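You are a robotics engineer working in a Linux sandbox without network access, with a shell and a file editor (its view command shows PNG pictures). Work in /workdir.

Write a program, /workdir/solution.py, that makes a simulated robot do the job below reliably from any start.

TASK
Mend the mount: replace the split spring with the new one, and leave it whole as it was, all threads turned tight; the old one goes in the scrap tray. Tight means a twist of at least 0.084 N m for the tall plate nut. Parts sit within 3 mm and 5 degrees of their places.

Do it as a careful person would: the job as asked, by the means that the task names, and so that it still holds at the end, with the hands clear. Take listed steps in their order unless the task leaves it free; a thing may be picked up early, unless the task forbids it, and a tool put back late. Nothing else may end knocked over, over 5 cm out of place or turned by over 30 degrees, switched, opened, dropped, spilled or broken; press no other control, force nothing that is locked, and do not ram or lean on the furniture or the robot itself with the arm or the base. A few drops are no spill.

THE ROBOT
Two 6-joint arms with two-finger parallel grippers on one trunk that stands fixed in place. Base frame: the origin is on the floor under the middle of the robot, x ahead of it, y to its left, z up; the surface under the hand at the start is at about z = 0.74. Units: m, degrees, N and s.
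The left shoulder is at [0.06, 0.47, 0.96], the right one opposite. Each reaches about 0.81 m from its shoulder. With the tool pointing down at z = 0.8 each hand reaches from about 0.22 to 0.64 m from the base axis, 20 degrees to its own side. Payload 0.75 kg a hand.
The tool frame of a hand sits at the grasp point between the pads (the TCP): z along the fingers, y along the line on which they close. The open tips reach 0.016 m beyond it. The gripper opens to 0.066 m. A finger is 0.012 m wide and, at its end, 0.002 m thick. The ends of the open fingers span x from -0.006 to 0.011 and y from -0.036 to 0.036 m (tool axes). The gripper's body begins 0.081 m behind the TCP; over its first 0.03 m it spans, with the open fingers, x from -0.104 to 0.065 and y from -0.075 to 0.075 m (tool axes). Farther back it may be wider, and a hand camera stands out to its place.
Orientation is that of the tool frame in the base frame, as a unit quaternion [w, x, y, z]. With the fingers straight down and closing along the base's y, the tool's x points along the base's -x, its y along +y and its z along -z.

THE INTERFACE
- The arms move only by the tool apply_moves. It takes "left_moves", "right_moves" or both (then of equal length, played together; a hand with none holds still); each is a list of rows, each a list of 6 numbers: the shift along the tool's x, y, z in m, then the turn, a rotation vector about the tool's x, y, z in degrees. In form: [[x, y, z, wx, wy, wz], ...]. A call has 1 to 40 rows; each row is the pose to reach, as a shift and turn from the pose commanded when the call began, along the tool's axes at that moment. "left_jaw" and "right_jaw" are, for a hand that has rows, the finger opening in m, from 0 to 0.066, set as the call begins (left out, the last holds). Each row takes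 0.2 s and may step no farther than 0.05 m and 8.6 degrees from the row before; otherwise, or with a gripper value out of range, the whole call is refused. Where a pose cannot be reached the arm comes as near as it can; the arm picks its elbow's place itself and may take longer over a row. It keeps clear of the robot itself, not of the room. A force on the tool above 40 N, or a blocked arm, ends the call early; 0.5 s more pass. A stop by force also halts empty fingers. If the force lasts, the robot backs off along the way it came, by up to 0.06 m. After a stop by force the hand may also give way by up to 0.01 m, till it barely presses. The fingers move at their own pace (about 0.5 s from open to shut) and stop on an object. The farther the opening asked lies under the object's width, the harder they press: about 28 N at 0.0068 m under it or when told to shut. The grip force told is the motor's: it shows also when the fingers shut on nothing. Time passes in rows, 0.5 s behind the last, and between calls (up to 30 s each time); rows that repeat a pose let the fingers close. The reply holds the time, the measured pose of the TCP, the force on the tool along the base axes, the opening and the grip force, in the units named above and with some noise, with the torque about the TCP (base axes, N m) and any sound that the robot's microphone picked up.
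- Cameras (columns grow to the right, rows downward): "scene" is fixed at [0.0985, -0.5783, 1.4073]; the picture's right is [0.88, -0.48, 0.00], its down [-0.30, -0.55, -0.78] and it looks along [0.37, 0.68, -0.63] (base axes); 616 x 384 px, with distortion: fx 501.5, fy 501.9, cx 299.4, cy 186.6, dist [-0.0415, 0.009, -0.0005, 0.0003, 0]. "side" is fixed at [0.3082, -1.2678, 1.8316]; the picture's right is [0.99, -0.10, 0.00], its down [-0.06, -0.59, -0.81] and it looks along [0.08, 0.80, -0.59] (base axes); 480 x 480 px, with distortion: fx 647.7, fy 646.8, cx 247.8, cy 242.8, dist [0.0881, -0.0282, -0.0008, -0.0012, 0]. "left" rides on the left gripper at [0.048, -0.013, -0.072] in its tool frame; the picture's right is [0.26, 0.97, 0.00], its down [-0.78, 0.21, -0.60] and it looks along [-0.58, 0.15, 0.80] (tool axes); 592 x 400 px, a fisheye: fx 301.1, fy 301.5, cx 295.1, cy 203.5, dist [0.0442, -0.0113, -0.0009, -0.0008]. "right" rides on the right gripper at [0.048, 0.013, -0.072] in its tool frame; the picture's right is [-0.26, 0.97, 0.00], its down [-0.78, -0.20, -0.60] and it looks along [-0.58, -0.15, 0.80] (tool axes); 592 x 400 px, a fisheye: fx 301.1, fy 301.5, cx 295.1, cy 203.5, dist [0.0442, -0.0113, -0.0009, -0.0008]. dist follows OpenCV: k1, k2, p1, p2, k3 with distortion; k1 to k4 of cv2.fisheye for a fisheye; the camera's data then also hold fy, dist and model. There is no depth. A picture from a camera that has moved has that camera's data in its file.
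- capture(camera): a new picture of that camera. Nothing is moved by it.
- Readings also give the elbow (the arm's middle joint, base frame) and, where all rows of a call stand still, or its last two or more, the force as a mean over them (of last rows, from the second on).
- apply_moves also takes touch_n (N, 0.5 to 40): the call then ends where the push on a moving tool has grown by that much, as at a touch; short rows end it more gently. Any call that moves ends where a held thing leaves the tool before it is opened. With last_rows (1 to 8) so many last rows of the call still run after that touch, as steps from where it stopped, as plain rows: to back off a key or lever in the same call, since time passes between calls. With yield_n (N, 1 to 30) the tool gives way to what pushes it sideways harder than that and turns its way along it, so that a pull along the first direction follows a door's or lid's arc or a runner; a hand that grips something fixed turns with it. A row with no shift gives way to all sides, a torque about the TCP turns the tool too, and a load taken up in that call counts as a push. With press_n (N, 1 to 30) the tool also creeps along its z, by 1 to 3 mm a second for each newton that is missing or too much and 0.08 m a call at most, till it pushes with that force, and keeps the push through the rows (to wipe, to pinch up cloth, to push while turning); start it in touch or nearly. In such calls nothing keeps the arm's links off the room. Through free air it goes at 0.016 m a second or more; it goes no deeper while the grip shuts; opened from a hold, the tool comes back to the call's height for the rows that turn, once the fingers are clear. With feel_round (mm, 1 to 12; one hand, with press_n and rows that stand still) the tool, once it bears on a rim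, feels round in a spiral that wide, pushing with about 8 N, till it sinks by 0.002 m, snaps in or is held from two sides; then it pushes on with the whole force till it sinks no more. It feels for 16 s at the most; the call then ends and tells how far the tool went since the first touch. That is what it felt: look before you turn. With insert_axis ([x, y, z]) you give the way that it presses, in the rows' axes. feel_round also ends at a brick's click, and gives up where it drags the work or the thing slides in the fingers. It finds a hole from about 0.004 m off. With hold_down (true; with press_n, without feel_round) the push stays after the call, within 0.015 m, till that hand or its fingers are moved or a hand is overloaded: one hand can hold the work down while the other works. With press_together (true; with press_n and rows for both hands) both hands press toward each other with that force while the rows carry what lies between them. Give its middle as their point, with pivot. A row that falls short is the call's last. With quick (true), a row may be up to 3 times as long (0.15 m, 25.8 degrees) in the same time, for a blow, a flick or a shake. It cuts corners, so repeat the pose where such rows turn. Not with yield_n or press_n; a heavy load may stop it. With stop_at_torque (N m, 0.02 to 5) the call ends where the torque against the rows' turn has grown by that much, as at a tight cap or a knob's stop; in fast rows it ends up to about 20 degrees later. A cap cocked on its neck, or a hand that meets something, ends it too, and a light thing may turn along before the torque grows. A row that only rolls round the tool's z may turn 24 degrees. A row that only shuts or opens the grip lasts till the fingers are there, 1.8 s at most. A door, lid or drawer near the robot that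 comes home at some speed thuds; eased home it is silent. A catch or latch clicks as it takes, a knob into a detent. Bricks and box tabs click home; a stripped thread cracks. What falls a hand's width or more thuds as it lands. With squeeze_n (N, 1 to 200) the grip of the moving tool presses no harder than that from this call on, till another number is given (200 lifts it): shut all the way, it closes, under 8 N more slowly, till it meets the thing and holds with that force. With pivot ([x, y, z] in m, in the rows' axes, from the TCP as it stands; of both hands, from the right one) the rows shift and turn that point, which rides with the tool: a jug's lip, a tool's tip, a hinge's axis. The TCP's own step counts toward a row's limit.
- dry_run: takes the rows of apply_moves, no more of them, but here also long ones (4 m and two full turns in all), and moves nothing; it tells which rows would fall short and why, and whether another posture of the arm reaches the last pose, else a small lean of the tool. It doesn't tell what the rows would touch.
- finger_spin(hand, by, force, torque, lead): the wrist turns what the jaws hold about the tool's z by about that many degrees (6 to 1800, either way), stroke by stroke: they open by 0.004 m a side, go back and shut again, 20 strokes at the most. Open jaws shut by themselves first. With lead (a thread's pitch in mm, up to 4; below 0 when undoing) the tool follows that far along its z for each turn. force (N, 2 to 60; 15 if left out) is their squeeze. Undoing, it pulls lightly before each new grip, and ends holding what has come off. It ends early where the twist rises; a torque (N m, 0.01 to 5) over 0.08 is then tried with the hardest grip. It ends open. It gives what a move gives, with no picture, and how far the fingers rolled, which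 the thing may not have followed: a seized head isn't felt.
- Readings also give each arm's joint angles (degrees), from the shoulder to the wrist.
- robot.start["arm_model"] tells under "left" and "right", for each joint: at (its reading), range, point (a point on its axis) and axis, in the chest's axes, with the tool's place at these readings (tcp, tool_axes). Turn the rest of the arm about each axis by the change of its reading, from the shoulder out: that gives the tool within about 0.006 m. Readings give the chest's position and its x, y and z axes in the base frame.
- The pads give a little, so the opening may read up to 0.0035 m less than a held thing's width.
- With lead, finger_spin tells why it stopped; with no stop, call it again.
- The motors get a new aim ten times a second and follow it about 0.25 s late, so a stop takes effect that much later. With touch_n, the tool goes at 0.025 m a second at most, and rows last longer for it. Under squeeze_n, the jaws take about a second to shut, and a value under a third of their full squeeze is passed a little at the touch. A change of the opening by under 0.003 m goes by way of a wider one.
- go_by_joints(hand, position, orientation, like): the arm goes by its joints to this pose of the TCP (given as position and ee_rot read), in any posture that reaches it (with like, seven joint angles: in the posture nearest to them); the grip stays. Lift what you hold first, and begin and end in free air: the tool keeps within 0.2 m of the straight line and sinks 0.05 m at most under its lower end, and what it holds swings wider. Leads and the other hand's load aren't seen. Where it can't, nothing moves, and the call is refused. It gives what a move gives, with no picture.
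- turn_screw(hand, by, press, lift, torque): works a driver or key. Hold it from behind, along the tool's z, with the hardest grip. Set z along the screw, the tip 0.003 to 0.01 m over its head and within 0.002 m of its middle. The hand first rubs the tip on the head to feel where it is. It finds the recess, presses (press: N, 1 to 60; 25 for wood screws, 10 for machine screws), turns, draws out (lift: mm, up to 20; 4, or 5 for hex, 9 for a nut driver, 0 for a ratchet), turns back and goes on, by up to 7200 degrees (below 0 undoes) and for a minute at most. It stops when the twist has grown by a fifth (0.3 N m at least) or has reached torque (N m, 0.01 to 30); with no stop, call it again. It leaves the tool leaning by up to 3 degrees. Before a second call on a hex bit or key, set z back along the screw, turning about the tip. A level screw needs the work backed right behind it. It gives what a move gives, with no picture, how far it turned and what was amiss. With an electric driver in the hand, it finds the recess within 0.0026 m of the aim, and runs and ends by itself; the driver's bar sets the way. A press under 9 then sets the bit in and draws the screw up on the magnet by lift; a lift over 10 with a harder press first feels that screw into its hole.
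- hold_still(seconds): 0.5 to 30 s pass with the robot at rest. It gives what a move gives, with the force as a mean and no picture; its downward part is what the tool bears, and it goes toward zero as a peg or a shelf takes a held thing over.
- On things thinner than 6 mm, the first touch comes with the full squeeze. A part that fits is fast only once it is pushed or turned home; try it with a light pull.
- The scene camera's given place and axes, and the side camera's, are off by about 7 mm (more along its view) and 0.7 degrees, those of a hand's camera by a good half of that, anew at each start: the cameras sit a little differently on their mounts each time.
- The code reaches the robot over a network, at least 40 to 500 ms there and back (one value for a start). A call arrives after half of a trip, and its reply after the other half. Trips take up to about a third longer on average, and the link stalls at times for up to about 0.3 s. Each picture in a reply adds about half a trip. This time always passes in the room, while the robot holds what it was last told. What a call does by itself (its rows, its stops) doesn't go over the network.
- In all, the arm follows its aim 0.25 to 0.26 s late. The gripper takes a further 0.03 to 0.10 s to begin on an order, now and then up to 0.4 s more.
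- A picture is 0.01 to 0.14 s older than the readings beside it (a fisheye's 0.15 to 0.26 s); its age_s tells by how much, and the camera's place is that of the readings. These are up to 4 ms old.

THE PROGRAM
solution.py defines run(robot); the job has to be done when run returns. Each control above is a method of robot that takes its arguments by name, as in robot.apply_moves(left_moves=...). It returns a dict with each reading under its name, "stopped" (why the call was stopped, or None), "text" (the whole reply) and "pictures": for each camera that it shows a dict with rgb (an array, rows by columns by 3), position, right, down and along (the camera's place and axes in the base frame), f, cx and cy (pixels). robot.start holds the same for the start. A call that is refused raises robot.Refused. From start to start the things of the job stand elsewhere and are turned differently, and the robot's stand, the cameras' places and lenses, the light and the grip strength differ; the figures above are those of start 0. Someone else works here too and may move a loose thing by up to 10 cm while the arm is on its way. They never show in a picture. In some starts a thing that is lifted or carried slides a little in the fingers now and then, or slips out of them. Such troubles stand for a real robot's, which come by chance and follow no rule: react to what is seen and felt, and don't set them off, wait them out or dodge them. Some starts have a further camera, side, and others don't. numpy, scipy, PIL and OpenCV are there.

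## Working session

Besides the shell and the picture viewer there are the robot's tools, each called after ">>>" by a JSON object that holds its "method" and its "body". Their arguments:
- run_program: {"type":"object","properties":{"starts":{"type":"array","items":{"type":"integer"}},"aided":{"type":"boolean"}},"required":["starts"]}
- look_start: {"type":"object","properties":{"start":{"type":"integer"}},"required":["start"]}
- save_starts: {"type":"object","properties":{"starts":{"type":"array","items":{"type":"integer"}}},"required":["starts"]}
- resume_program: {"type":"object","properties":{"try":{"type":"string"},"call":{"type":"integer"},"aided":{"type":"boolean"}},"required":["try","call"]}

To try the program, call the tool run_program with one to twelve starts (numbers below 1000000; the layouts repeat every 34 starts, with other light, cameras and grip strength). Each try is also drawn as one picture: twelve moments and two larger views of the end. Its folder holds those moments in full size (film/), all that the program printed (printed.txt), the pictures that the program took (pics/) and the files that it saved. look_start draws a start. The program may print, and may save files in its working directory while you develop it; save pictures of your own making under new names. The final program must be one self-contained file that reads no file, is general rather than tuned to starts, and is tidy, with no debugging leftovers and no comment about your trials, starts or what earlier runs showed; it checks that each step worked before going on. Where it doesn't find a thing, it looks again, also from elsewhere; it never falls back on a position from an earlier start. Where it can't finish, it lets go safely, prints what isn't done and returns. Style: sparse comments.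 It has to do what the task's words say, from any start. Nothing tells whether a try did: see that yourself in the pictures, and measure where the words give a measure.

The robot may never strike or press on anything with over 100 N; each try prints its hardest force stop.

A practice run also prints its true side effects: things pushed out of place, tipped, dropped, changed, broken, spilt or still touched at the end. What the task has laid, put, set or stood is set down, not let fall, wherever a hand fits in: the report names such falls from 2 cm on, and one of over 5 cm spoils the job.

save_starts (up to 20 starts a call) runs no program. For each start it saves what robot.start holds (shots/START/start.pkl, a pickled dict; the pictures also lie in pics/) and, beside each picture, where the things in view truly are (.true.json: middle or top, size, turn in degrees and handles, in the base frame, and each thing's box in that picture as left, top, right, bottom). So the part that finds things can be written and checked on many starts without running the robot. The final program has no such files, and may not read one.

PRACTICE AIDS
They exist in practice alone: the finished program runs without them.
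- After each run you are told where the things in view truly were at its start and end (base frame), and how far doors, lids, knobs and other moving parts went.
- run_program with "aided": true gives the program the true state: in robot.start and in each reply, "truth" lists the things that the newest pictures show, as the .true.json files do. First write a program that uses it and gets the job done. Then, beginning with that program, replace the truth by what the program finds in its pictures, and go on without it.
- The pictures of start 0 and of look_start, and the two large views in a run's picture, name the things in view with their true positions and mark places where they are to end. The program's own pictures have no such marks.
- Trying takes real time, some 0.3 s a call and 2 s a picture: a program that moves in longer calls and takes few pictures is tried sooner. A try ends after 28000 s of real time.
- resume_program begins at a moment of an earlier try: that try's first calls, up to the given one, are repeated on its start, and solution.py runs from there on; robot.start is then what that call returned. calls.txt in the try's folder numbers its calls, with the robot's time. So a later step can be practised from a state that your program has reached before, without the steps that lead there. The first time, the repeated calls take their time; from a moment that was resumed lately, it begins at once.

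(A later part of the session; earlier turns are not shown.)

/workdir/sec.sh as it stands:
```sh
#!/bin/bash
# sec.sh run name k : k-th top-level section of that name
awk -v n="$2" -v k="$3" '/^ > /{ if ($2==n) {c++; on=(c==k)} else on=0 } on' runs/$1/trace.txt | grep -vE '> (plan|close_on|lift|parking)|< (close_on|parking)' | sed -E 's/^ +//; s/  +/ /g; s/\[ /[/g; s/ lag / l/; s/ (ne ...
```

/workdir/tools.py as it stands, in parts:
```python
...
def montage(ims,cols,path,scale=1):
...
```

```bash
cd /workdir && ./sec.sh 012_start2 screw_on 1 130 | grep -A28 '#393' | grep -v trim; python - <<'E'
from tools import *
ims=[cv2.imread(f'/workdir/runs/012_start2/look_{k:04d}.jpg')[...,::-1][170:570,400:800] for k in (338,340,345,358,368,381)]
ims+=[cv2.imread(f'/workdir/runs/012_start0/look_{k:04d}.jpg')[...,::-1][170:570,400:800] for k in (423,452)]
montage(ims,4,'/workdir/tmp/a.png',1.1)
E
grep -hE 'o[0-9.]+/[0-9] ' runs/012_*/trace.txt | grep ' H\[' | grep -v jaws | cut -c1-120
```

```text
#393 roll l H[-22.5 -45.8 71.1] y136.8 q6 167 l0.4 o11.5/33 Fz-4 T0.01
> comes_away (left) t=804
#394 move l H[-20.6 -47. 77.6] y136.5 q6 167 l-0.1 o11.5/34 Fz-6 T-0.01
< comes_away True
#395 roll l H[-18.2 -46. 80.9] y109.2 q6 -166 l-0.3 o11.6/33 Fz-3 T-0.01
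> present (left, [-20. -46. 66.]) t=810
#396 move l H[-21.3 -46. 76.7] y109.4 q6 -167 l-0.0 o11.6/33 Fz1 T0.01
#397 LOOK corr [-3.3 2. -0.3 -0.1 0.1 -1. ] mo135/228 pl58/58 nu24/27 nu11/14 grip [-0.7 -0. 0. 0. -0.3 -0. ] H[-24.7 -43.3 76.4 0
#398 move l H[-21. -45.4 70.6] y109.1 q6 -167 l-0.0 o11.6/33 Fz1 T0.00
#399 LOOK corr [0.2 0. 0.3 0. 0. -0. ] mo131/227 pl46/46 nu23/27 nu0/8 grip [0. 0.1 -0. -0. -0.1 0. ] H[-20.8 -45.4 71. 0.3 -0.3 1
> bear_on (left, [-20. -46. 66.]) t=816
#402 move l H[-20.7 -45.4 65.1] y109.5 q6 -167 l0.6 o11.6/33 Fz2 T0.00
#403 move l H[-21. -45. 63.5] y109.1 q6 -167 l0.4 o11.5/33 Fz8 T0.06
#404 LOOK corr [-0.2 0.2 0.2 -0. -0. -0.1] mo126/213 pl43/43 nu26/27 grip [-0. -0. -0. 0. 0. -0.] H[-21.2 -44.8 63.8 0.2 0.1 109. 
#405 move l H[-21.1 -44.9 63.8] y109.0 q6 -167 l-0.1 o11.5/33 Fz7 T0.00
#406 move l H[-20.9 -45. 63.7] y109.0 q6 -167 l-0.2 o11.5/32 Fz8 T-0.03
#407 move l H[-20.9 -45.1 63.7] y109.2 q6 -167 l-0.2 o11.5/33 Fz6 T-0.01
#408 move l H[-20.8 -45.3 63.7] y109.4 q6 -167 l0.0 o11.5/33 Fz10 T0.02
#409 move l H[-16.8 -47. 66.4] y109.6 q6 -167 l0.2 o11.5/33 Fz-12 T0.01
#416 move l H[-18.2 -45.8 65.6] y109.4 q6 -167 l-0.1 o11.5/33 Fz2 T0.00
#417 LOOK corr [2.5 -1.2 -0.4 -0.1 0. 1. ] mo116/219 pl38/39 nu23/26 grip [-0.2 -0.1 0. -0. 0.2 -0. ] H[-15.8 -46.8 65.2 -0.5 0.4 
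   #334 move l H[-135.4  -60.8   97.6] y2.1 q6 -71 lag 0.0 o12.5/0 Fz-6 T0.00
```

View /workdir/tmp/a.png

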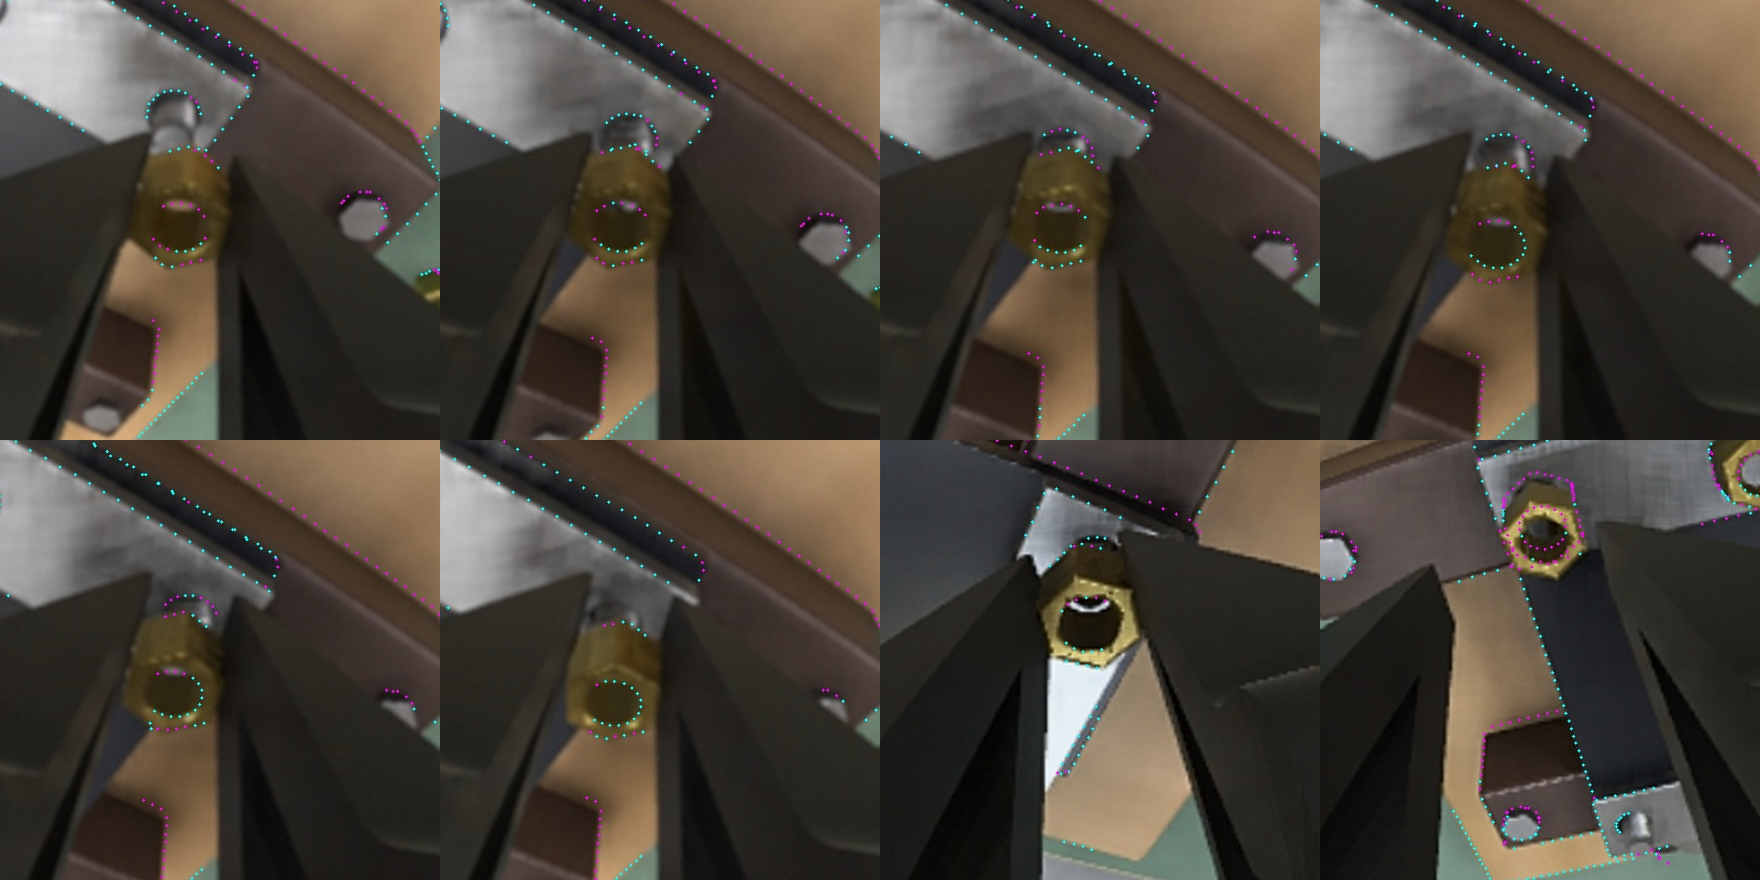

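```bash
cd /workdir && wc -l src/*.py && cat src/a_geometry.py src/b_model.py
```

```text
   80 src/a_geometry.py
  105 src/b_model.py
  233 src/c_vision.py
  206 src/d_arm.py
  417 src/e_job.py
 1041 total
"""Replace the split spring of the rocker mount.

Lengths are in mm and angles in degrees; poses are 4 x 4 matrices. The world frame is that
of the mount: origin on the board under the middle of the spring, y along the spring, z up.
"""
import cv2
import numpy as np
from scipy.spatial.transform import Rotation

UP = np.array([0.0, 0.0, 1.0])
DOWN = np.diag([-1.0, 1.0, -1.0])


class Trouble(Exception):
    """A step could not be done."""


# ---------------------------------------------------------------- geometry

def rot(vector):
    return Rotation.from_rotvec(np.asarray(vector, float), degrees=True).as_matrix()


def rotvec(matrix):
    return Rotation.from_matrix(matrix).as_rotvec(degrees=True)


def pose(position=(0, 0, 0), rotation=np.eye(3)):
    T = np.eye(4)
    T[:3, :3], T[:3, 3] = rotation, position
    return T


def flat(x, y, z, yaw=0.0):
    return pose((x, y, z), rot(UP * yaw))


def inv(T):
    return pose(-T[:3, :3].T @ T[:3, 3], T[:3, :3].T)


def carry(T, points):
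    return np.asarray(points, float) @ T[:3, :3].T + T[:3, 3]


def nudged(T, step):
    """T shifted by step[:3] and turned about its own origin by step[3:], in the outer axes."""
    step = np.asarray(step, float)
    return pose(T[:3, 3] + step[:3], rot(step[3:]) @ T[:3, :3])


def raised(T, height):
    return pose(T[:3, 3] + UP * height, T[:3, :3])


def at_height(T, z):
    return raised(T, z - T[2, 3])


def levelled(T, z):
    return flat(T[0, 3], T[1, 3], z, yaw_of(T))


def gap(A, B):
    """The step that nudges A onto B."""
    return np.r_[B[:3, 3] - A[:3, 3], rotvec(B[:3, :3] @ A[:3, :3].T)]


def yaw_of(T):
    return np.degrees(np.arctan2(T[1, 0], T[0, 0]))


def wrap(angle, period=360.0):
    return (angle + period / 2) % period - period / 2


def norm(v):
    return np.linalg.norm(v, axis=-1)


# ---------------------------------------------------------------- what the things look like

COLOURS = dict(green=(112, 146, 122), wood=(186, 146, 98), rail=(88, 70, 68), steel=(135, 137, 140),
               brass=(140, 118, 45), black=(38, 38, 46), red=(190, 45, 35), bore=(58, 50, 16), hole=(56, 62, 58))
BASE_TOP, RAIL_TOP, STUD_TOP, REST_TOP = 16.6, 46.0, 66.0, 9.0
SHEET, NUT_HEIGHT, PITCH = 6.0, 11.0, 1.25
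STUDS = [(x, y) for y in (-46.0, 46.0) for x in (-20.0, 20.0)]


def shades(rgb):
    """Brightness and two colour contrasts, on a log scale so that the light matters little."""
    r, g, b = np.moveaxis(np.log(np.asarray(rgb, np.float32) + 15), -1, 0)
    return np.stack([(r + g + b) * 0.117, (r - g) * 1.8, ((r + g) / 2 - b) * 1.1], -1)


def box(half_x, half_y, x=0.0, y=0.0):
    return np.array([[-1, -1], [1, -1], [1, 1], [-1, 1]]) * [half_x, half_y] + np.array([x, y], float)


def polygon(sides, radius, x=0.0, y=0.0):
    a = np.arange(sides) * 2 * np.pi / sides
    return np.c_[np.cos(a), np.sin(a)] * radius + [x, y]


class Prism:
    """An upright convex prism, with points sampled along its (rounded) edges."""

    def __init__(self, stuff, outline, bottom, top, rounding=0.0, spacing=3.0):
        self.stuff, self.shade, self.rounding = stuff, shades(COLOURS[stuff]), rounding
        side = np.roll(outline, -1, 0) - outline
        out = np.c_[side[:, 1], -side[:, 0]] / norm(side)[:, None]
        self.faces = np.vstack([np.c_[out, np.zeros(len(out))], UP, -UP])
        self.offsets = np.r_[(out * outline).sum(1), top, -bottom]
        mitre = out + np.roll(out, 1, 0)
        corners = outline - rounding * mitre / (mitre * out).sum(1)[:, None]
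        levels = (top - rounding, bottom) if top - bottom > 1 else (top,)
        edges = [(np.r_[a, z], np.r_[b, z]) for z in levels for a, b in zip(corners, np.roll(corners, -1, 0))]
        edges += [(np.r_[a, levels[0]], np.r_[a, levels[-1]]) for a in corners if len(corners) <= 6 and len(levels) > 1]
        points, tangents = [], []
        for a, b in edges:
            n = max(1, int(norm(b - a) / spacing))
            points.append(a + (b - a) * (np.arange(n)[:, None] + 0.5) / n)
            tangents.append(np.tile((b - a) / norm(b - a), (n, 1)))
        self.points, self.tangents = np.vstack(points), np.vstack(tangents)

    def hit(self, origin, rays):
        """The distance along each ray to the prism; infinite where it misses."""
        slope = rays @ self.faces.T
        t = (self.offsets - self.faces @ origin) / np.where(abs(slope) < 1e-9, 1e-9, slope)
        enter, leave = np.where(slope < 0, t, 0).max(1), np.where(slope >= 0, t, np.inf).min(1)
        return np.where((enter < leave) & (enter > 0), enter, np.inf)


class Body:
    """A rigid thing. Its origin is the middle of its underside; a gripper closes along its y."""

    def __init__(self, name, prisms, place=np.eye(4), size=None, period=180.0):
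        self.name, self.prisms, self.pose = name, prisms, place
        self.size, self.period = np.array(size, float), period


def make_mount():
    prisms = [Prism('wood', box(84.5, 109.3), 0, BASE_TOP),
              Prism('rail', box(79.8, 15.8, 0, -46), BASE_TOP, RAIL_TOP, 1.0),
              Prism('rail', box(61.8, 12.8, 0, 46), BASE_TOP, RAIL_TOP, 1.0),
              Prism('rail', box(17.7, 17, 0, 75), BASE_TOP, 36.4, 1.0)]
    prisms += [Prism('steel', polygon(6, 5.4, s * x, y), RAIL_TOP, RAIL_TOP + 4, 0, 2)
               for x, y in ((68, -46), (53, 46)) for s in (-1, 1)]
    prisms += [Prism('steel', polygon(12, 4, x, y), RAIL_TOP, STUD_TOP - 1) for x, y in STUDS]
    return Body('mount', prisms, size=(170, 220, BASE_TOP), period=360.0)


def make_board():
    return Body('board', [Prism('green', box(170, 370, 15, 0), -11, 0, 0, 1e3)])


def make_sheet(name, stuff, length, width, place):
    # The sides of bright steel mirror what is around them, so only its top has an outline.
    prisms = [Prism(stuff, box(length / 2, width / 2), SHEET - 0.1 if stuff == 'steel' else 0, SHEET, 0, 2.5)]
    if name == 'plate':
        prisms += [Prism('hole', polygon(24, 4.9, x), SHEET, SHEET + 0.05) for x in (-20, 20)]
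    return Body(name, prisms, place, (length, width, SHEET))


def make_nut(place):
    prisms = [Prism('brass', polygon(6, 7.5), 0, NUT_HEIGHT, 0.3, 1.2),
              Prism('bore', polygon(20, 4.2), NUT_HEIGHT, NUT_HEIGHT + 0.05)]
    return Body('nut', prisms, place, (15, 13, NUT_HEIGHT), 60.0)


def make_tray(place):
    return Body('tray', [Prism('red', box(75, 85), 0, 28, 2, 5)], place, (150, 170, 28))


# A finger in the tool frame, with y counted outward from its pad: convex pieces and sharp edges.
FINGER_PIECES = [
    [(-2.5, 0, 16.3), (8.6, 0, 16.3), (8.6, 2.4, 16.3), (-2.5, 2.4, 16.3),
     (19.5, 0, -39), (19.5, 25, -39), (-22, 5, -39), (-22, 25, -39)],
    [(19.5, 0, -39), (23, 20, -41), (23, 120, -41), (-40, 10, -70), (-40, 120, -70), (-20, 5, -36), (-20, 120, -36),
     (24, 0, -62), (26, 120, -62)]]
FINGER_EDGES = [((8.85, 3.15, 14), (14.61, 14.8, -14), 24), ((-2.07, 0.35, 14), (-17.99, 4.74, -30), 30),
                ((4.5, 0.22, 16.24), (-2.5, 0.22, 15.94), 10)]
TIP = 16.1
```

```bash
cd /workdir && cat src/c_vision.py src/d_arm.py
```

```text
# ---------------------------------------------------------------- seeing

def sample(image, uv, border=cv2.BORDER_REPLICATE):
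    uv = np.asarray(uv, np.float32)
    return cv2.remap(image, uv[..., 0], uv[..., 1], cv2.INTER_LINEAR, borderMode=border)


def profiles(image, uv, normals, steps):
    """The image across each edge point, averaged a little along the edge."""
    along = np.c_[-normals[:, 1], normals[:, 0]]
    line = uv[:, None] + steps[None, :, None] * normals[:, None]
    return sum(sample(image, line + k * along[:, None]) for k in (-1.5, -0.5, 0.5, 1.5)) / 4


def summit(values, steps):
    """Where each row peaks, between samples, and how high (0 for a peak at the row's end)."""
    best = values.argmax(1)
    j, rows = best.clip(1, len(steps) - 2), np.arange(len(best))
    a, b, c = values[rows, j - 1], values[rows, j], values[rows, j + 1]
    part = np.clip(0.5 * (a - c) / np.minimum(a - 2 * b + c, -1e-6), -1, 1)
    return steps[j] + (steps[1] - steps[0]) * part, np.where(best == j, b, 0)


class View:
    """A hand camera's picture. tool is the hand's pose in the world, eye the camera's in the hand."""

    def __init__(self, picture, tool, eye, opening):
        self.rgb = picture['rgb'].astype(np.float32)
        self.shades = shades(cv2.GaussianBlur(self.rgb, (0, 0), 0.6))
        self.focal, self.centre = np.array([picture['f'], picture['fy']]), np.array([picture['cx'], picture['cy']])
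        self.lens = np.r_[picture['dist'][::-1], 1.0]
        self.tool, self.eye, self.opening = tool, eye, opening
        self.clear = self.unhidden()

    def pixels(self, q):
        r = np.hypot(q[..., 0], q[..., 1]) + 1e-9
        angle = np.arctan2(r, q[..., 2])
        return q[..., :2] * (angle * np.polyval(self.lens, angle ** 2) / r)[..., None] * self.focal + self.centre

    def project(self, points):
        return self.pixels(carry(inv(self.tool @ self.eye), points))

    def rays(self, uv):
        xy = (uv - self.centre) / self.focal
        angle = d = norm(xy) + 1e-9
        for _ in range(6):
            angle = d / np.polyval(self.lens, angle ** 2)
        return np.c_[xy * (np.sin(angle) / d)[:, None], np.cos(angle)] @ (self.tool @ self.eye)[:3, :3].T

    def unhidden(self):
        """1 where the picture shows the scene, 0 on the fingers and at its rim."""
        clear = np.zeros(self.rgb.shape[:2], np.uint8)
        cv2.circle(clear, tuple(int(c) for c in self.centre), 330, 1, -1)
        clear[[0, -1]] = clear[:, [0, -1]] = 0
        part = np.linspace(0, 1, 12)[None, :, None]
        for side in (-1, 1):
            for piece in FINGER_PIECES:
                q = carry(inv(self.eye), (np.array(piece) + [0, self.opening / 2, 0]) * [1, side, 1])
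                hull = cv2.convexHull((q[:, :2] / np.maximum(q[:, 2:], 0.5)).astype(np.float32))[:, 0]
                hull = np.c_[hull, np.ones(len(hull))]
                hull /= norm(hull)[:, None]
                rim = (hull[:, None] * (1 - part) + np.roll(hull, -1, 0)[:, None] * part).reshape(-1, 3)
                cv2.fillPoly(clear, [self.pixels(rim).round().astype(np.int32)], 0)
        return cv2.erode(clear, np.ones((7, 7), np.uint8)).astype(np.float32)

    def shows(self, uv):
        return sample(self.clear, uv[None], cv2.BORDER_CONSTANT)[0] > 0.99

    def cast(self, bodies, uv):
        """The number of the prism that each pixel shows (-1 for none) and its distance."""
        origin, rays = (self.tool @ self.eye)[:3, 3], self.rays(uv)
        depth = np.array([prism.hit(carry(inv(b.pose), origin), rays @ b.pose[:3, :3])
                          for b in bodies for prism in b.prisms])
        return np.where(np.isfinite(depth.min(0)), depth.argmin(0), -1), depth.min(0)

    def outline(self, bodies, wanted):
        """The points of the wanted bodies' edges that show against another material."""
        prisms = [(b, prism) for b in bodies for prism in b.prisms]
        own = np.concatenate([np.full(len(p.points), k) for k, (b, p) in enumerate(prisms) if b in wanted])
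        points = np.vstack([carry(b.pose, p.points) for b, p in prisms if b in wanted])
        tangents = np.vstack([p.tangents @ b.pose[:3, :3].T for b, p in prisms if b in wanted])
        uv = self.project(points)
        along = (self.project(points + 0.1 * tangents) - uv) * 10
        distance = norm(points - (self.tool @ self.eye)[:3, 3])
        keep = self.shows(uv) & (norm(along) * distance > 0.3 * self.focal[0])
        own, points, uv, along, distance = (a[keep] for a in (own, points, uv, along, distance))
        normals = np.c_[along[:, 1], -along[:, 0]] / norm(along)[:, None]
        rounding = np.array([p.rounding for _, p in prisms])[own]
        bulge = rounding * self.focal[0] / distance
        aside = (bulge + 1.8)[:, None] * normals
        seen, depth = self.cast(bodies, np.vstack([uv + aside, uv - aside, uv]))
        ahead, behind, _ = seen.reshape(3, -1)
        flip = ahead == own
        normals[flip] *= -1
        inner, outer = np.where(flip, ahead, behind), np.where(flip, behind, ahead)
        shade = np.array([p.shade for _, p in prisms])
        contrast = shade[outer] - shade[own]
        keep = (inner == own) & (outer >= 0) & (norm(contrast) > 0.1)
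        keep &= depth.reshape(3, -1)[2] > distance - 2.5 * rounding - 3
        owner = np.array([bodies.index(b) for b, _ in prisms])[own]
        return [a[keep] for a in (owner, points, uv + bulge[:, None] * normals, normals, contrast)]

    def edge_offsets(self, uv, normals, contrast, reach):
        """How far along its normal each edge truly lies, and how much that counts.

        The edge is picked by colour, and placed by brightness where that shows a sharp step.
        """
        steps = np.arange(-reach - 1.5, reach + 1.51, 0.5)
        line = profiles(self.shades, uv, normals, steps)
        unit = contrast / norm(contrast)[:, None] ** 2
        rough, match = summit(((line[:, 6:] - line[:, :-6]) * unit[:, None]).sum(-1), steps[3:-3])
        steps = np.arange(-2.25, 2.3, 0.25)
        line = profiles(self.rgb, uv + rough[:, None] * normals, normals, steps)
        fine, sharp = summit(norm(line[:, 6:] - line[:, :-6]), steps[3:-3])
        offsets = rough + fine * (sharp > 6)
        found = (match > 0.25) & self.shows(uv + offsets[:, None] * normals)
        return offsets, found * np.where(sharp > 6, 1.0, min(1.0, (reach / 10) ** 2))

    def fit(self, bodies, slack, tool_slack=None, held=None, reaches=(12, 8, 5, 3, 3)):
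        """Move the tool and the bodies till their edges lie on the picture's.

        slack gives, for each body whose edges count, how far it may shift and turn in its own
        axes (None: it is fixed). Returns each body's count of matched and of visible points.
        """
        movers = [b for b in slack if slack[b] is not None]
        spread = np.concatenate([tool_slack or [1e-4] * 6] + [slack[b] for b in movers])
        moved = np.zeros(len(spread))
        for reach in reaches:
            owner, points, uv, normals, contrast = self.outline(bodies, slack)
            if not len(uv):
                return {b: (0, 0) for b in slack}
            offsets, found = self.edge_offsets(uv, normals, contrast, reach)
            plain = self.project(points)
            slope = np.stack([((self.project(points + 0.1 * e) - plain) * normals).sum(1) * 10 for e in np.eye(3)], 1)

            def rates(T):
                local = slope @ T[:3, :3]
                return np.c_[local, np.radians(np.cross(carry(inv(T), points), local))]

            at_rest = np.array([b is not held for b in bodies])[owner]
            A = np.hstack([-rates(self.tool) * at_rest[:, None]]
                          + [rates(b.pose) * (owner == bodies.index(b))[:, None] for b in movers])
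            step = np.zeros(len(spread))
            for scale in np.geomspace(reach / 2, reach / 6, 8):
                weight = found / (1 + ((offsets - A @ step) / scale) ** 2) / (2 * scale) ** 2
                step = np.linalg.solve(A.T @ (A * weight[:, None]) + np.diag(spread ** -2.0),
                                       A.T @ (weight * offsets) - moved / spread ** 2)
            moved += step
            grip = inv(self.tool) @ held.pose if held else None
            self.tool = self.tool @ pose(step[:3], rot(step[3:6]))
            if held:
                held.pose = self.tool @ grip
            for b, s in zip(movers, step[6:].reshape(-1, 6)):
                b.pose = b.pose @ pose(s[:3], rot(s[3:]))
        matched = (found > 0) & (abs(offsets - A @ step) < 1.5)
        return {b: (int(matched[owner == bodies.index(b)].sum()), int((owner == bodies.index(b)).sum())) for b in slack}

    def likely_places(self, body, middle, radius, level=0.0, count=4):
        """Where a patch of the body's colour and outline lies on that level, the best first."""
        stuff, (length, width, height) = body.prisms[0].stuff, body.size
        palette = shades(list(COLOURS.values())[:-2])
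        image = shades(cv2.GaussianBlur(self.rgb, (0, 0), 1.0))
        alike = norm(image[:, :, None] - palette).argmin(2) == list(COLOURS).index(stuff)
        cell = max(1.0, width / 24)
        axis = np.arange(-radius - length, radius + length, cell)
        x, y = np.meshgrid(axis + middle[0], axis + middle[1])
        uv = self.project(np.stack([x, y, np.full_like(x, level + 0.7 * height)], -1))
        known = sample(self.clear, uv, cv2.BORDER_CONSTANT)
        alike = sample(alike.astype(np.float32), uv) * known
        n = int(0.8 * length / cell + 0.4 * width / cell) + 4
        u, v = np.meshgrid(np.arange(-n, n + 1) * cell, np.arange(-n, n + 1) * cell)
        yaws = np.arange(0, 180, 4.0 if width > 100 else 7.5) if body.period > 60 else [0.0]
        scores = []
        for a in np.radians(yaws):
            beyond = np.maximum(abs(u * np.cos(a) + v * np.sin(a)) - length / 2,
                                abs(v * np.cos(a) - u * np.sin(a)) - width / 2)
            shares = []
            for region in (beyond < 0, (beyond > cell) & (beyond < 5 * cell)):
                kernel = (region / region.sum()).astype(np.float32)
                shares.append(cv2.filter2D(alike, -1, kernel) / np.maximum(cv2.filter2D(known, -1, kernel), 0.6))
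            scores.append(shares[0] - shares[1])
        best, turn = np.max(scores, 0), np.argmax(scores, 0)
        best[np.hypot(x - middle[0], y - middle[1]) > radius] = 0
        places = []
        while len(places) < count and best.max() > 0.2:
            k = np.unravel_index(best.argmax(), best.shape)
            places.append(flat(x[k], y[k], level, yaws[turn[k]]))
            best[np.hypot(x - x[k], y - y[k]) < 0.6 * width] = 0
        return places


def find_eye(picture, side):
    """The camera's pose in the tool frame, from the edges of the wide open fingers."""
    s = 1 if side == 'right' else -1
    axes = np.array([[-0.2563 * s, 0.9666, 0], [-0.7759, -0.2055 * s, -0.5964], [-0.5765, -0.1531 * s, 0.8026]]).T
    nominal = pose((48.25, 12.87 * s, -72.8), Rotation.from_matrix(axes).as_matrix())
    view = View(picture, np.eye(4), nominal, 66.0)
    points, tangents, inside = [], [], []
    for mirror in np.array([[1, -1, 1], [1, 1, 1]]):
        for a, b, n in FINGER_EDGES:
            points.append((np.linspace(a, b, n) + [0, 33, 0]) * mirror)
            tangents.append(np.tile(np.subtract(b, a) * mirror * 0.01, (n, 1)))
            inside.append(np.tile(np.array([3, 34, -2]) * mirror, (n, 1)))
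    points, tangents, inside = np.vstack(points), np.vstack(tangents), np.vstack(inside)
    uv = view.project(points)
    normals = (view.project(points + tangents) - uv)[:, ::-1] * [1, -1]
    normals *= (np.sign(((uv - view.project(inside)) * normals).sum(1)) / norm(normals))[:, None]
    grey = view.rgb.mean(2)
    soft = np.log(cv2.GaussianBlur(grey, (0, 0), 1.5) + 20)
    shifts = np.mgrid[-11:12, -11:12, -13:14].reshape(3, -1).T
    trial = view.project(points[None] - shifts[:, None])
    rise = sample(cv2.Sobel(soft, -1, 1, 0), trial) * normals[:, 0] + sample(cv2.Sobel(soft, -1, 0, 1), trial) * normals[:, 1]
    x = np.r_[shifts[rise.clip(-1, 1.5).mean(1).argmax()], 0.0, 0.0, 0.0]

    def across(x):
        view.eye = nudged(nominal, x)
        return (view.project(points) * normals).sum(1)

    prior = np.array([4, 4, 4, 0.3, 0.3, 0.3]) ** -2.0
    for reach in (5, 5, 3, 2, 2, 2):
        A = np.stack([across(x + 0.01 * e) - across(x) for e in np.eye(6)], 1) / 0.01
        uv = view.project(points)
        steps = np.arange(-reach - 1.5, reach + 1.51, 0.5)
        line = profiles(np.log(grey + 20), uv, normals, steps)
        rough, contrast = summit(line[:, 6:] - line[:, :-6], steps[3:-3])
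        steps = np.arange(-2.25, 2.3, 0.25)
        line = profiles(grey, uv + rough[:, None] * normals, normals, steps)
        fine, sharp = summit(line[:, 6:] - line[:, :-6], steps[3:-3])
        weight = ((contrast > 0.2) & (sharp > 6)) / (1 + ((rough + fine) * 5 / reach) ** 2) / 0.3 ** 2
        x += np.linalg.solve(A.T @ (A * weight[:, None]) + np.diag(prior), A.T @ (weight * (rough + fine)) - prior * x)
    return nudged(nominal, x), float((weight > 5).mean())


# ---------------------------------------------------------------- one arm

JOINTS = [0, 1, 3, 4, 5, 6]
PLAY = np.array([0.33, 1.7, 0.5, 0.3, 0.3, 0.3])      # what a joint's command gains before it overcomes friction
JITTER = np.array([0.03, 0.05, 0.1, 0.1, 0.1, 0.1])
SAG = np.array([0.0, 1.2, 0.5, 0.0, 0.0, 0.0])
STRETCH = 600.0                                        # shoulder to wrist, with the elbow still a little bent


class Arm:
    """Moves a hand to poses in the world, allowing for friction and for the errors of its readings."""

    def __init__(self, robot, side):
        self.robot, self.side = robot, side
        model, chest = robot.start['arm_model'][side], np.array(robot.start['chest position'])
        self.zero = np.array(model['at'])[JOINTS]
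        self.points = (np.array(model['point'])[JOINTS] + chest) * 1e3
        self.axes = np.array(model['axis'])[JOINTS]
        self.axes /= norm(self.axes)[:, None]
        self.first = pose((np.array(model['tcp']) + chest) * 1e3,
                          Rotation.from_matrix(np.transpose(model['tool_axes'])).as_matrix())
        self.signs = np.r_[np.ones(5), np.sign(self.axes[5] @ self.first[:3, 2])]
        self.axes, self.zero = self.axes * self.signs[:, None], self.zero * self.signs
        self.hand_length = norm(self.first[:3, 3] - self.points[4])
        self.note(robot.start)
        self.command, self.taken = self.q - SAG, PLAY / 2
        self.eye, self.held, self.grip = None, None, None
        self.pairs, self.heading, self.anchor = [], np.eye(3), (np.eye(4), np.eye(4))

    def forward(self, q):
        """The tool's pose by the readings at these joint angles, and its rates per degree."""
        T, points, axes = np.eye(4), [], []
        for point, axis, angle in zip(self.points, self.axes, q - self.zero):
            points.append(carry(T, point))
            axes.append(T[:3, :3] @ axis)
            R = rot(axis * angle)
            T = T @ pose(point - R @ point, R)
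        T = T @ self.first
        return T, np.hstack([np.radians(np.cross(axes, T[:3, 3] - points)), axes]).T

    def solve(self, target, q):
        weight = np.array([1, 1, 1, 0.7, 0.7, 0.7])
        for _ in range(20):
            T, J = self.forward(q)
            A, error = J * weight[:, None], gap(T, target) * weight
            step = np.linalg.solve(A.T @ A + 1e-4 * np.eye(6), A.T @ error)
            if q[2] + step[2] < 16:
                step = np.linalg.lstsq(A * [1, 1, 0, 1, 1, 1], error, rcond=None)[0]
                step[2] = 16 - q[2]
            q = q + step * min(1.0, 15 / (abs(step).max() + 1e-9))
            if abs(step).max() < 0.005:
                break
        return q

    def note(self, reply):
        """Take in the readings of a reply."""
        self.reply = reply
        w, x, y, z = reply[self.side + '_ee_rot']
        self.reading = pose(np.array(reply[self.side + '_position']) * 1e3, Rotation.from_quat([x, y, z, w]).as_matrix())
        self.opening = reply[self.side + '_gripper_width'] * 1e3
        self.bearing = reply[self.side + '_force'][2]
        q = np.array(reply[self.side + '_joint angles'])[JOINTS] * self.signs
        T, J = self.forward(q)
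        weight = 1 / np.array([0.1, 0.1, 0.1, 0.06, 0.06, 0.06])
        A = J * weight[:, None]
        self.q = q + np.linalg.solve(A.T @ A + np.eye(6) / 0.05 ** 2, A.T @ (gap(T, self.reading) * weight))

    def to_world(self, T):
        read, seen = self.anchor
        return pose(seen[:3, 3] + self.heading @ (T[:3, 3] - read[:3, 3]), seen[:3, :3] @ read[:3, :3].T @ T[:3, :3])

    def to_reading(self, T):
        read, seen = self.anchor
        return pose(read[:3, 3] + self.heading.T @ (T[:3, 3] - seen[:3, 3]), read[:3, :3] @ seen[:3, :3].T @ T[:3, :3])

    @property
    def tool(self):
        return self.to_world(self.reading)

    def seen_at(self, tool, by_mount=True):
        """Tie the readings to the pose that a picture has shown."""
        self.anchor = (self.reading, tool)
        if by_mount and all(norm(tool[:2, 3] - b) > 30 for _, b in self.pairs):
            self.pairs.append((self.reading[:2, 3], tool[:2, 3]))
        if self.pairs:
            read, seen = (np.array(side) @ [1, 1j] for side in zip(*self.pairs))
            turn = np.vdot(read - read.mean(), seen - seen.mean())
            turn += 3000 * np.exp(1j * np.radians(yaw_of(tool @ inv(self.reading))))
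            self.heading = rot(UP * np.degrees(np.angle(turn)))

    def shift_world(self, T):
        self.anchor, self.heading, self.pairs = (self.anchor[0], T @ self.anchor[1]), T[:3, :3] @ self.heading, []

    def stretch(self, tool):
        """How far the wrist would be from the shoulder."""
        return norm(carry(self.to_reading(tool), (0, 0, -self.hand_length)) - self.points[1])

    def send(self, commands, jaw=None, **options):
        """Play joint commands, a row each. Returns why the arm stopped, if it did."""
        if jaw is not None:
            options[self.side + '_jaw'] = jaw / 1e3
        for k in range(0, len(commands), 40):
            origin = inv(self.forward(self.command)[0])
            steps = [origin @ self.forward(c)[0] for c in commands[k:k + 40]]
            rows = [np.r_[T[:3, 3] / 1e3, rotvec(T[:3, :3])].tolist() for T in steps]
            self.note(self.robot.apply_moves(**{self.side + '_moves': rows}, **options))
            for c in commands[k:k + 40]:
                self.command, self.taken = c, np.clip(self.taken + c - self.command, 0, PLAY)
            stopped = self.reply['stopped']
            if stopped:
                if 'measured' in stopped:
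                    self.command = self.q
                else:
                    self.command = min(commands, key=lambda c: norm(c + SAG - self.q))
                    self.command = np.r_[self.command[:5], self.q[5]]
                self.taken = np.clip(self.command - self.q + SAG + PLAY / 2, 0, PLAY)
                return stopped

    def relax(self):
        """Take the strain out of the joints."""
        self.send([self.q - SAG] * 2)
        self.taken = PLAY / 2

    def move(self, *targets, pace=25.0, **options):
        """Go through the targets along straight lines, by pace mm a row."""
        T, q, taken, commands = self.tool, self.q, self.taken, []
        base = self.command - self.q - self.taken
        for target in targets:
            turn = self.roll_for(target) - q[5]
            if abs(turn) < 90:
                turn = 0.0
            way = gap(T, target @ flat(0, 0, 0, -turn))
            n = int(max(norm(way[:3]) / pace, (norm(way[3:]) + abs(turn)) / 6)) + 1
            for k in range(1, n + 1):
                aim = self.solve(self.to_reading(nudged(T, way * k / n) @ flat(0, 0, 0, turn * k / n)), q)
                q, taken = aim, np.clip(taken + 6 * (aim - q), 0, PLAY)
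                commands.append(base + q + taken)
            T = target
        return self.send(commands, **options)

    def trim(self, target, **options):
        """One small step to the target, by those joints that will follow it most surely."""
        weight = np.array([1, 1, 0.6, 0.3, 0.3, 0.5])
        A = self.forward(self.q)[1] * weight[:, None]
        error = gap(self.reading, self.to_reading(target)) * weight
        choices = []
        for used in np.ndindex(*[2] * 6):
            step = np.linalg.lstsq(A * used, error, rcond=None)[0] * used
            play = np.where(step > 0, PLAY - self.taken, -self.taken) * used
            doubt = norm(A.T) * (JITTER * used + 0.25 * abs(play) + 0.05 * abs(step))
            choices.append((norm(A @ step - error) ** 2 + norm(doubt) ** 2, step, play))
        _, step, play = min(choices, key=lambda c: c[0])
        n = int(norm(error[:3]) / 4) + 1
        before, taken = self.q, self.taken
        stopped = self.send([self.command + 0.9 * play + step * (k + 1) / n for k in range(n)], **options)
        went = self.q - before
        self.taken = np.where(abs(went) > 0.08, (went > 0) * PLAY, np.clip(taken + 0.9 * play + step, 0, PLAY))
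        return stopped

    def settle(self, target, across=0.7, height=1.3, tries=6):
        """Trim till the tool lies that near to the target."""
        for _ in range(tries):
            error = gap(self.tool, target)
            if norm(error[:2]) < across and abs(error[2]) < height and norm(error[3:]) < 3:
                return True
            self.trim(target)
        return False

    def touch_down(self, target, lowest=10.0):
        """Go down to the target, and on till the tool bears on something. False if it never does."""
        free = min(self.bearing, 3.0)
        self.move(target, pace=3)
        while self.bearing < free + 5 and not self.reply['stopped']:
            if self.tool[2, 3] < target[2, 3] - lowest:
                return False
            self.move(at_height(target, self.tool[2, 3] - 3), pace=3)
        return True

    def roll_for(self, target):
        """The last joint's angle at this pose."""
        turn = yaw_of(inv(self.tool) @ target)
        return wrap(self.solve(self.to_reading(target), self.q + np.eye(6)[5] * turn)[5])

    def resync(self):
        """Make the commanded pose known again; the hand must be in free air."""
        T = self.forward(self.command)[0]
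        x, y, z, w = Rotation.from_matrix(T[:3, :3]).as_quat()
        self.note(self.robot.go_by_joints(hand=self.side, position=(T[:3, 3] / 1e3).tolist(), orientation=[w, x, y, z],
                                          like=self.reply[self.side + '_joint angles']))
        self.taken = np.clip(self.command - self.q + SAG + PLAY / 2, 0, PLAY)

    def roll(self, angle, pace=23.0, **options):
        """Set the fingers, then turn the last joint alone; clockwise from above is positive."""
        n = int(np.ceil(abs(angle) / pace))
        return self.send([self.command + np.eye(6)[5] * a for a in np.linspace(0, angle, n + 1)], **options)

    def jaws(self, opening, rows=1, **options):
        self.send([self.command] * rows, jaw=opening, **options)

    def view(self):
        picture = self.robot.capture(camera=self.side)['pictures'][self.side]
        if self.held:
            self.held.pose = self.tool @ self.grip
        return View(picture, self.tool, self.eye, self.opening)
```

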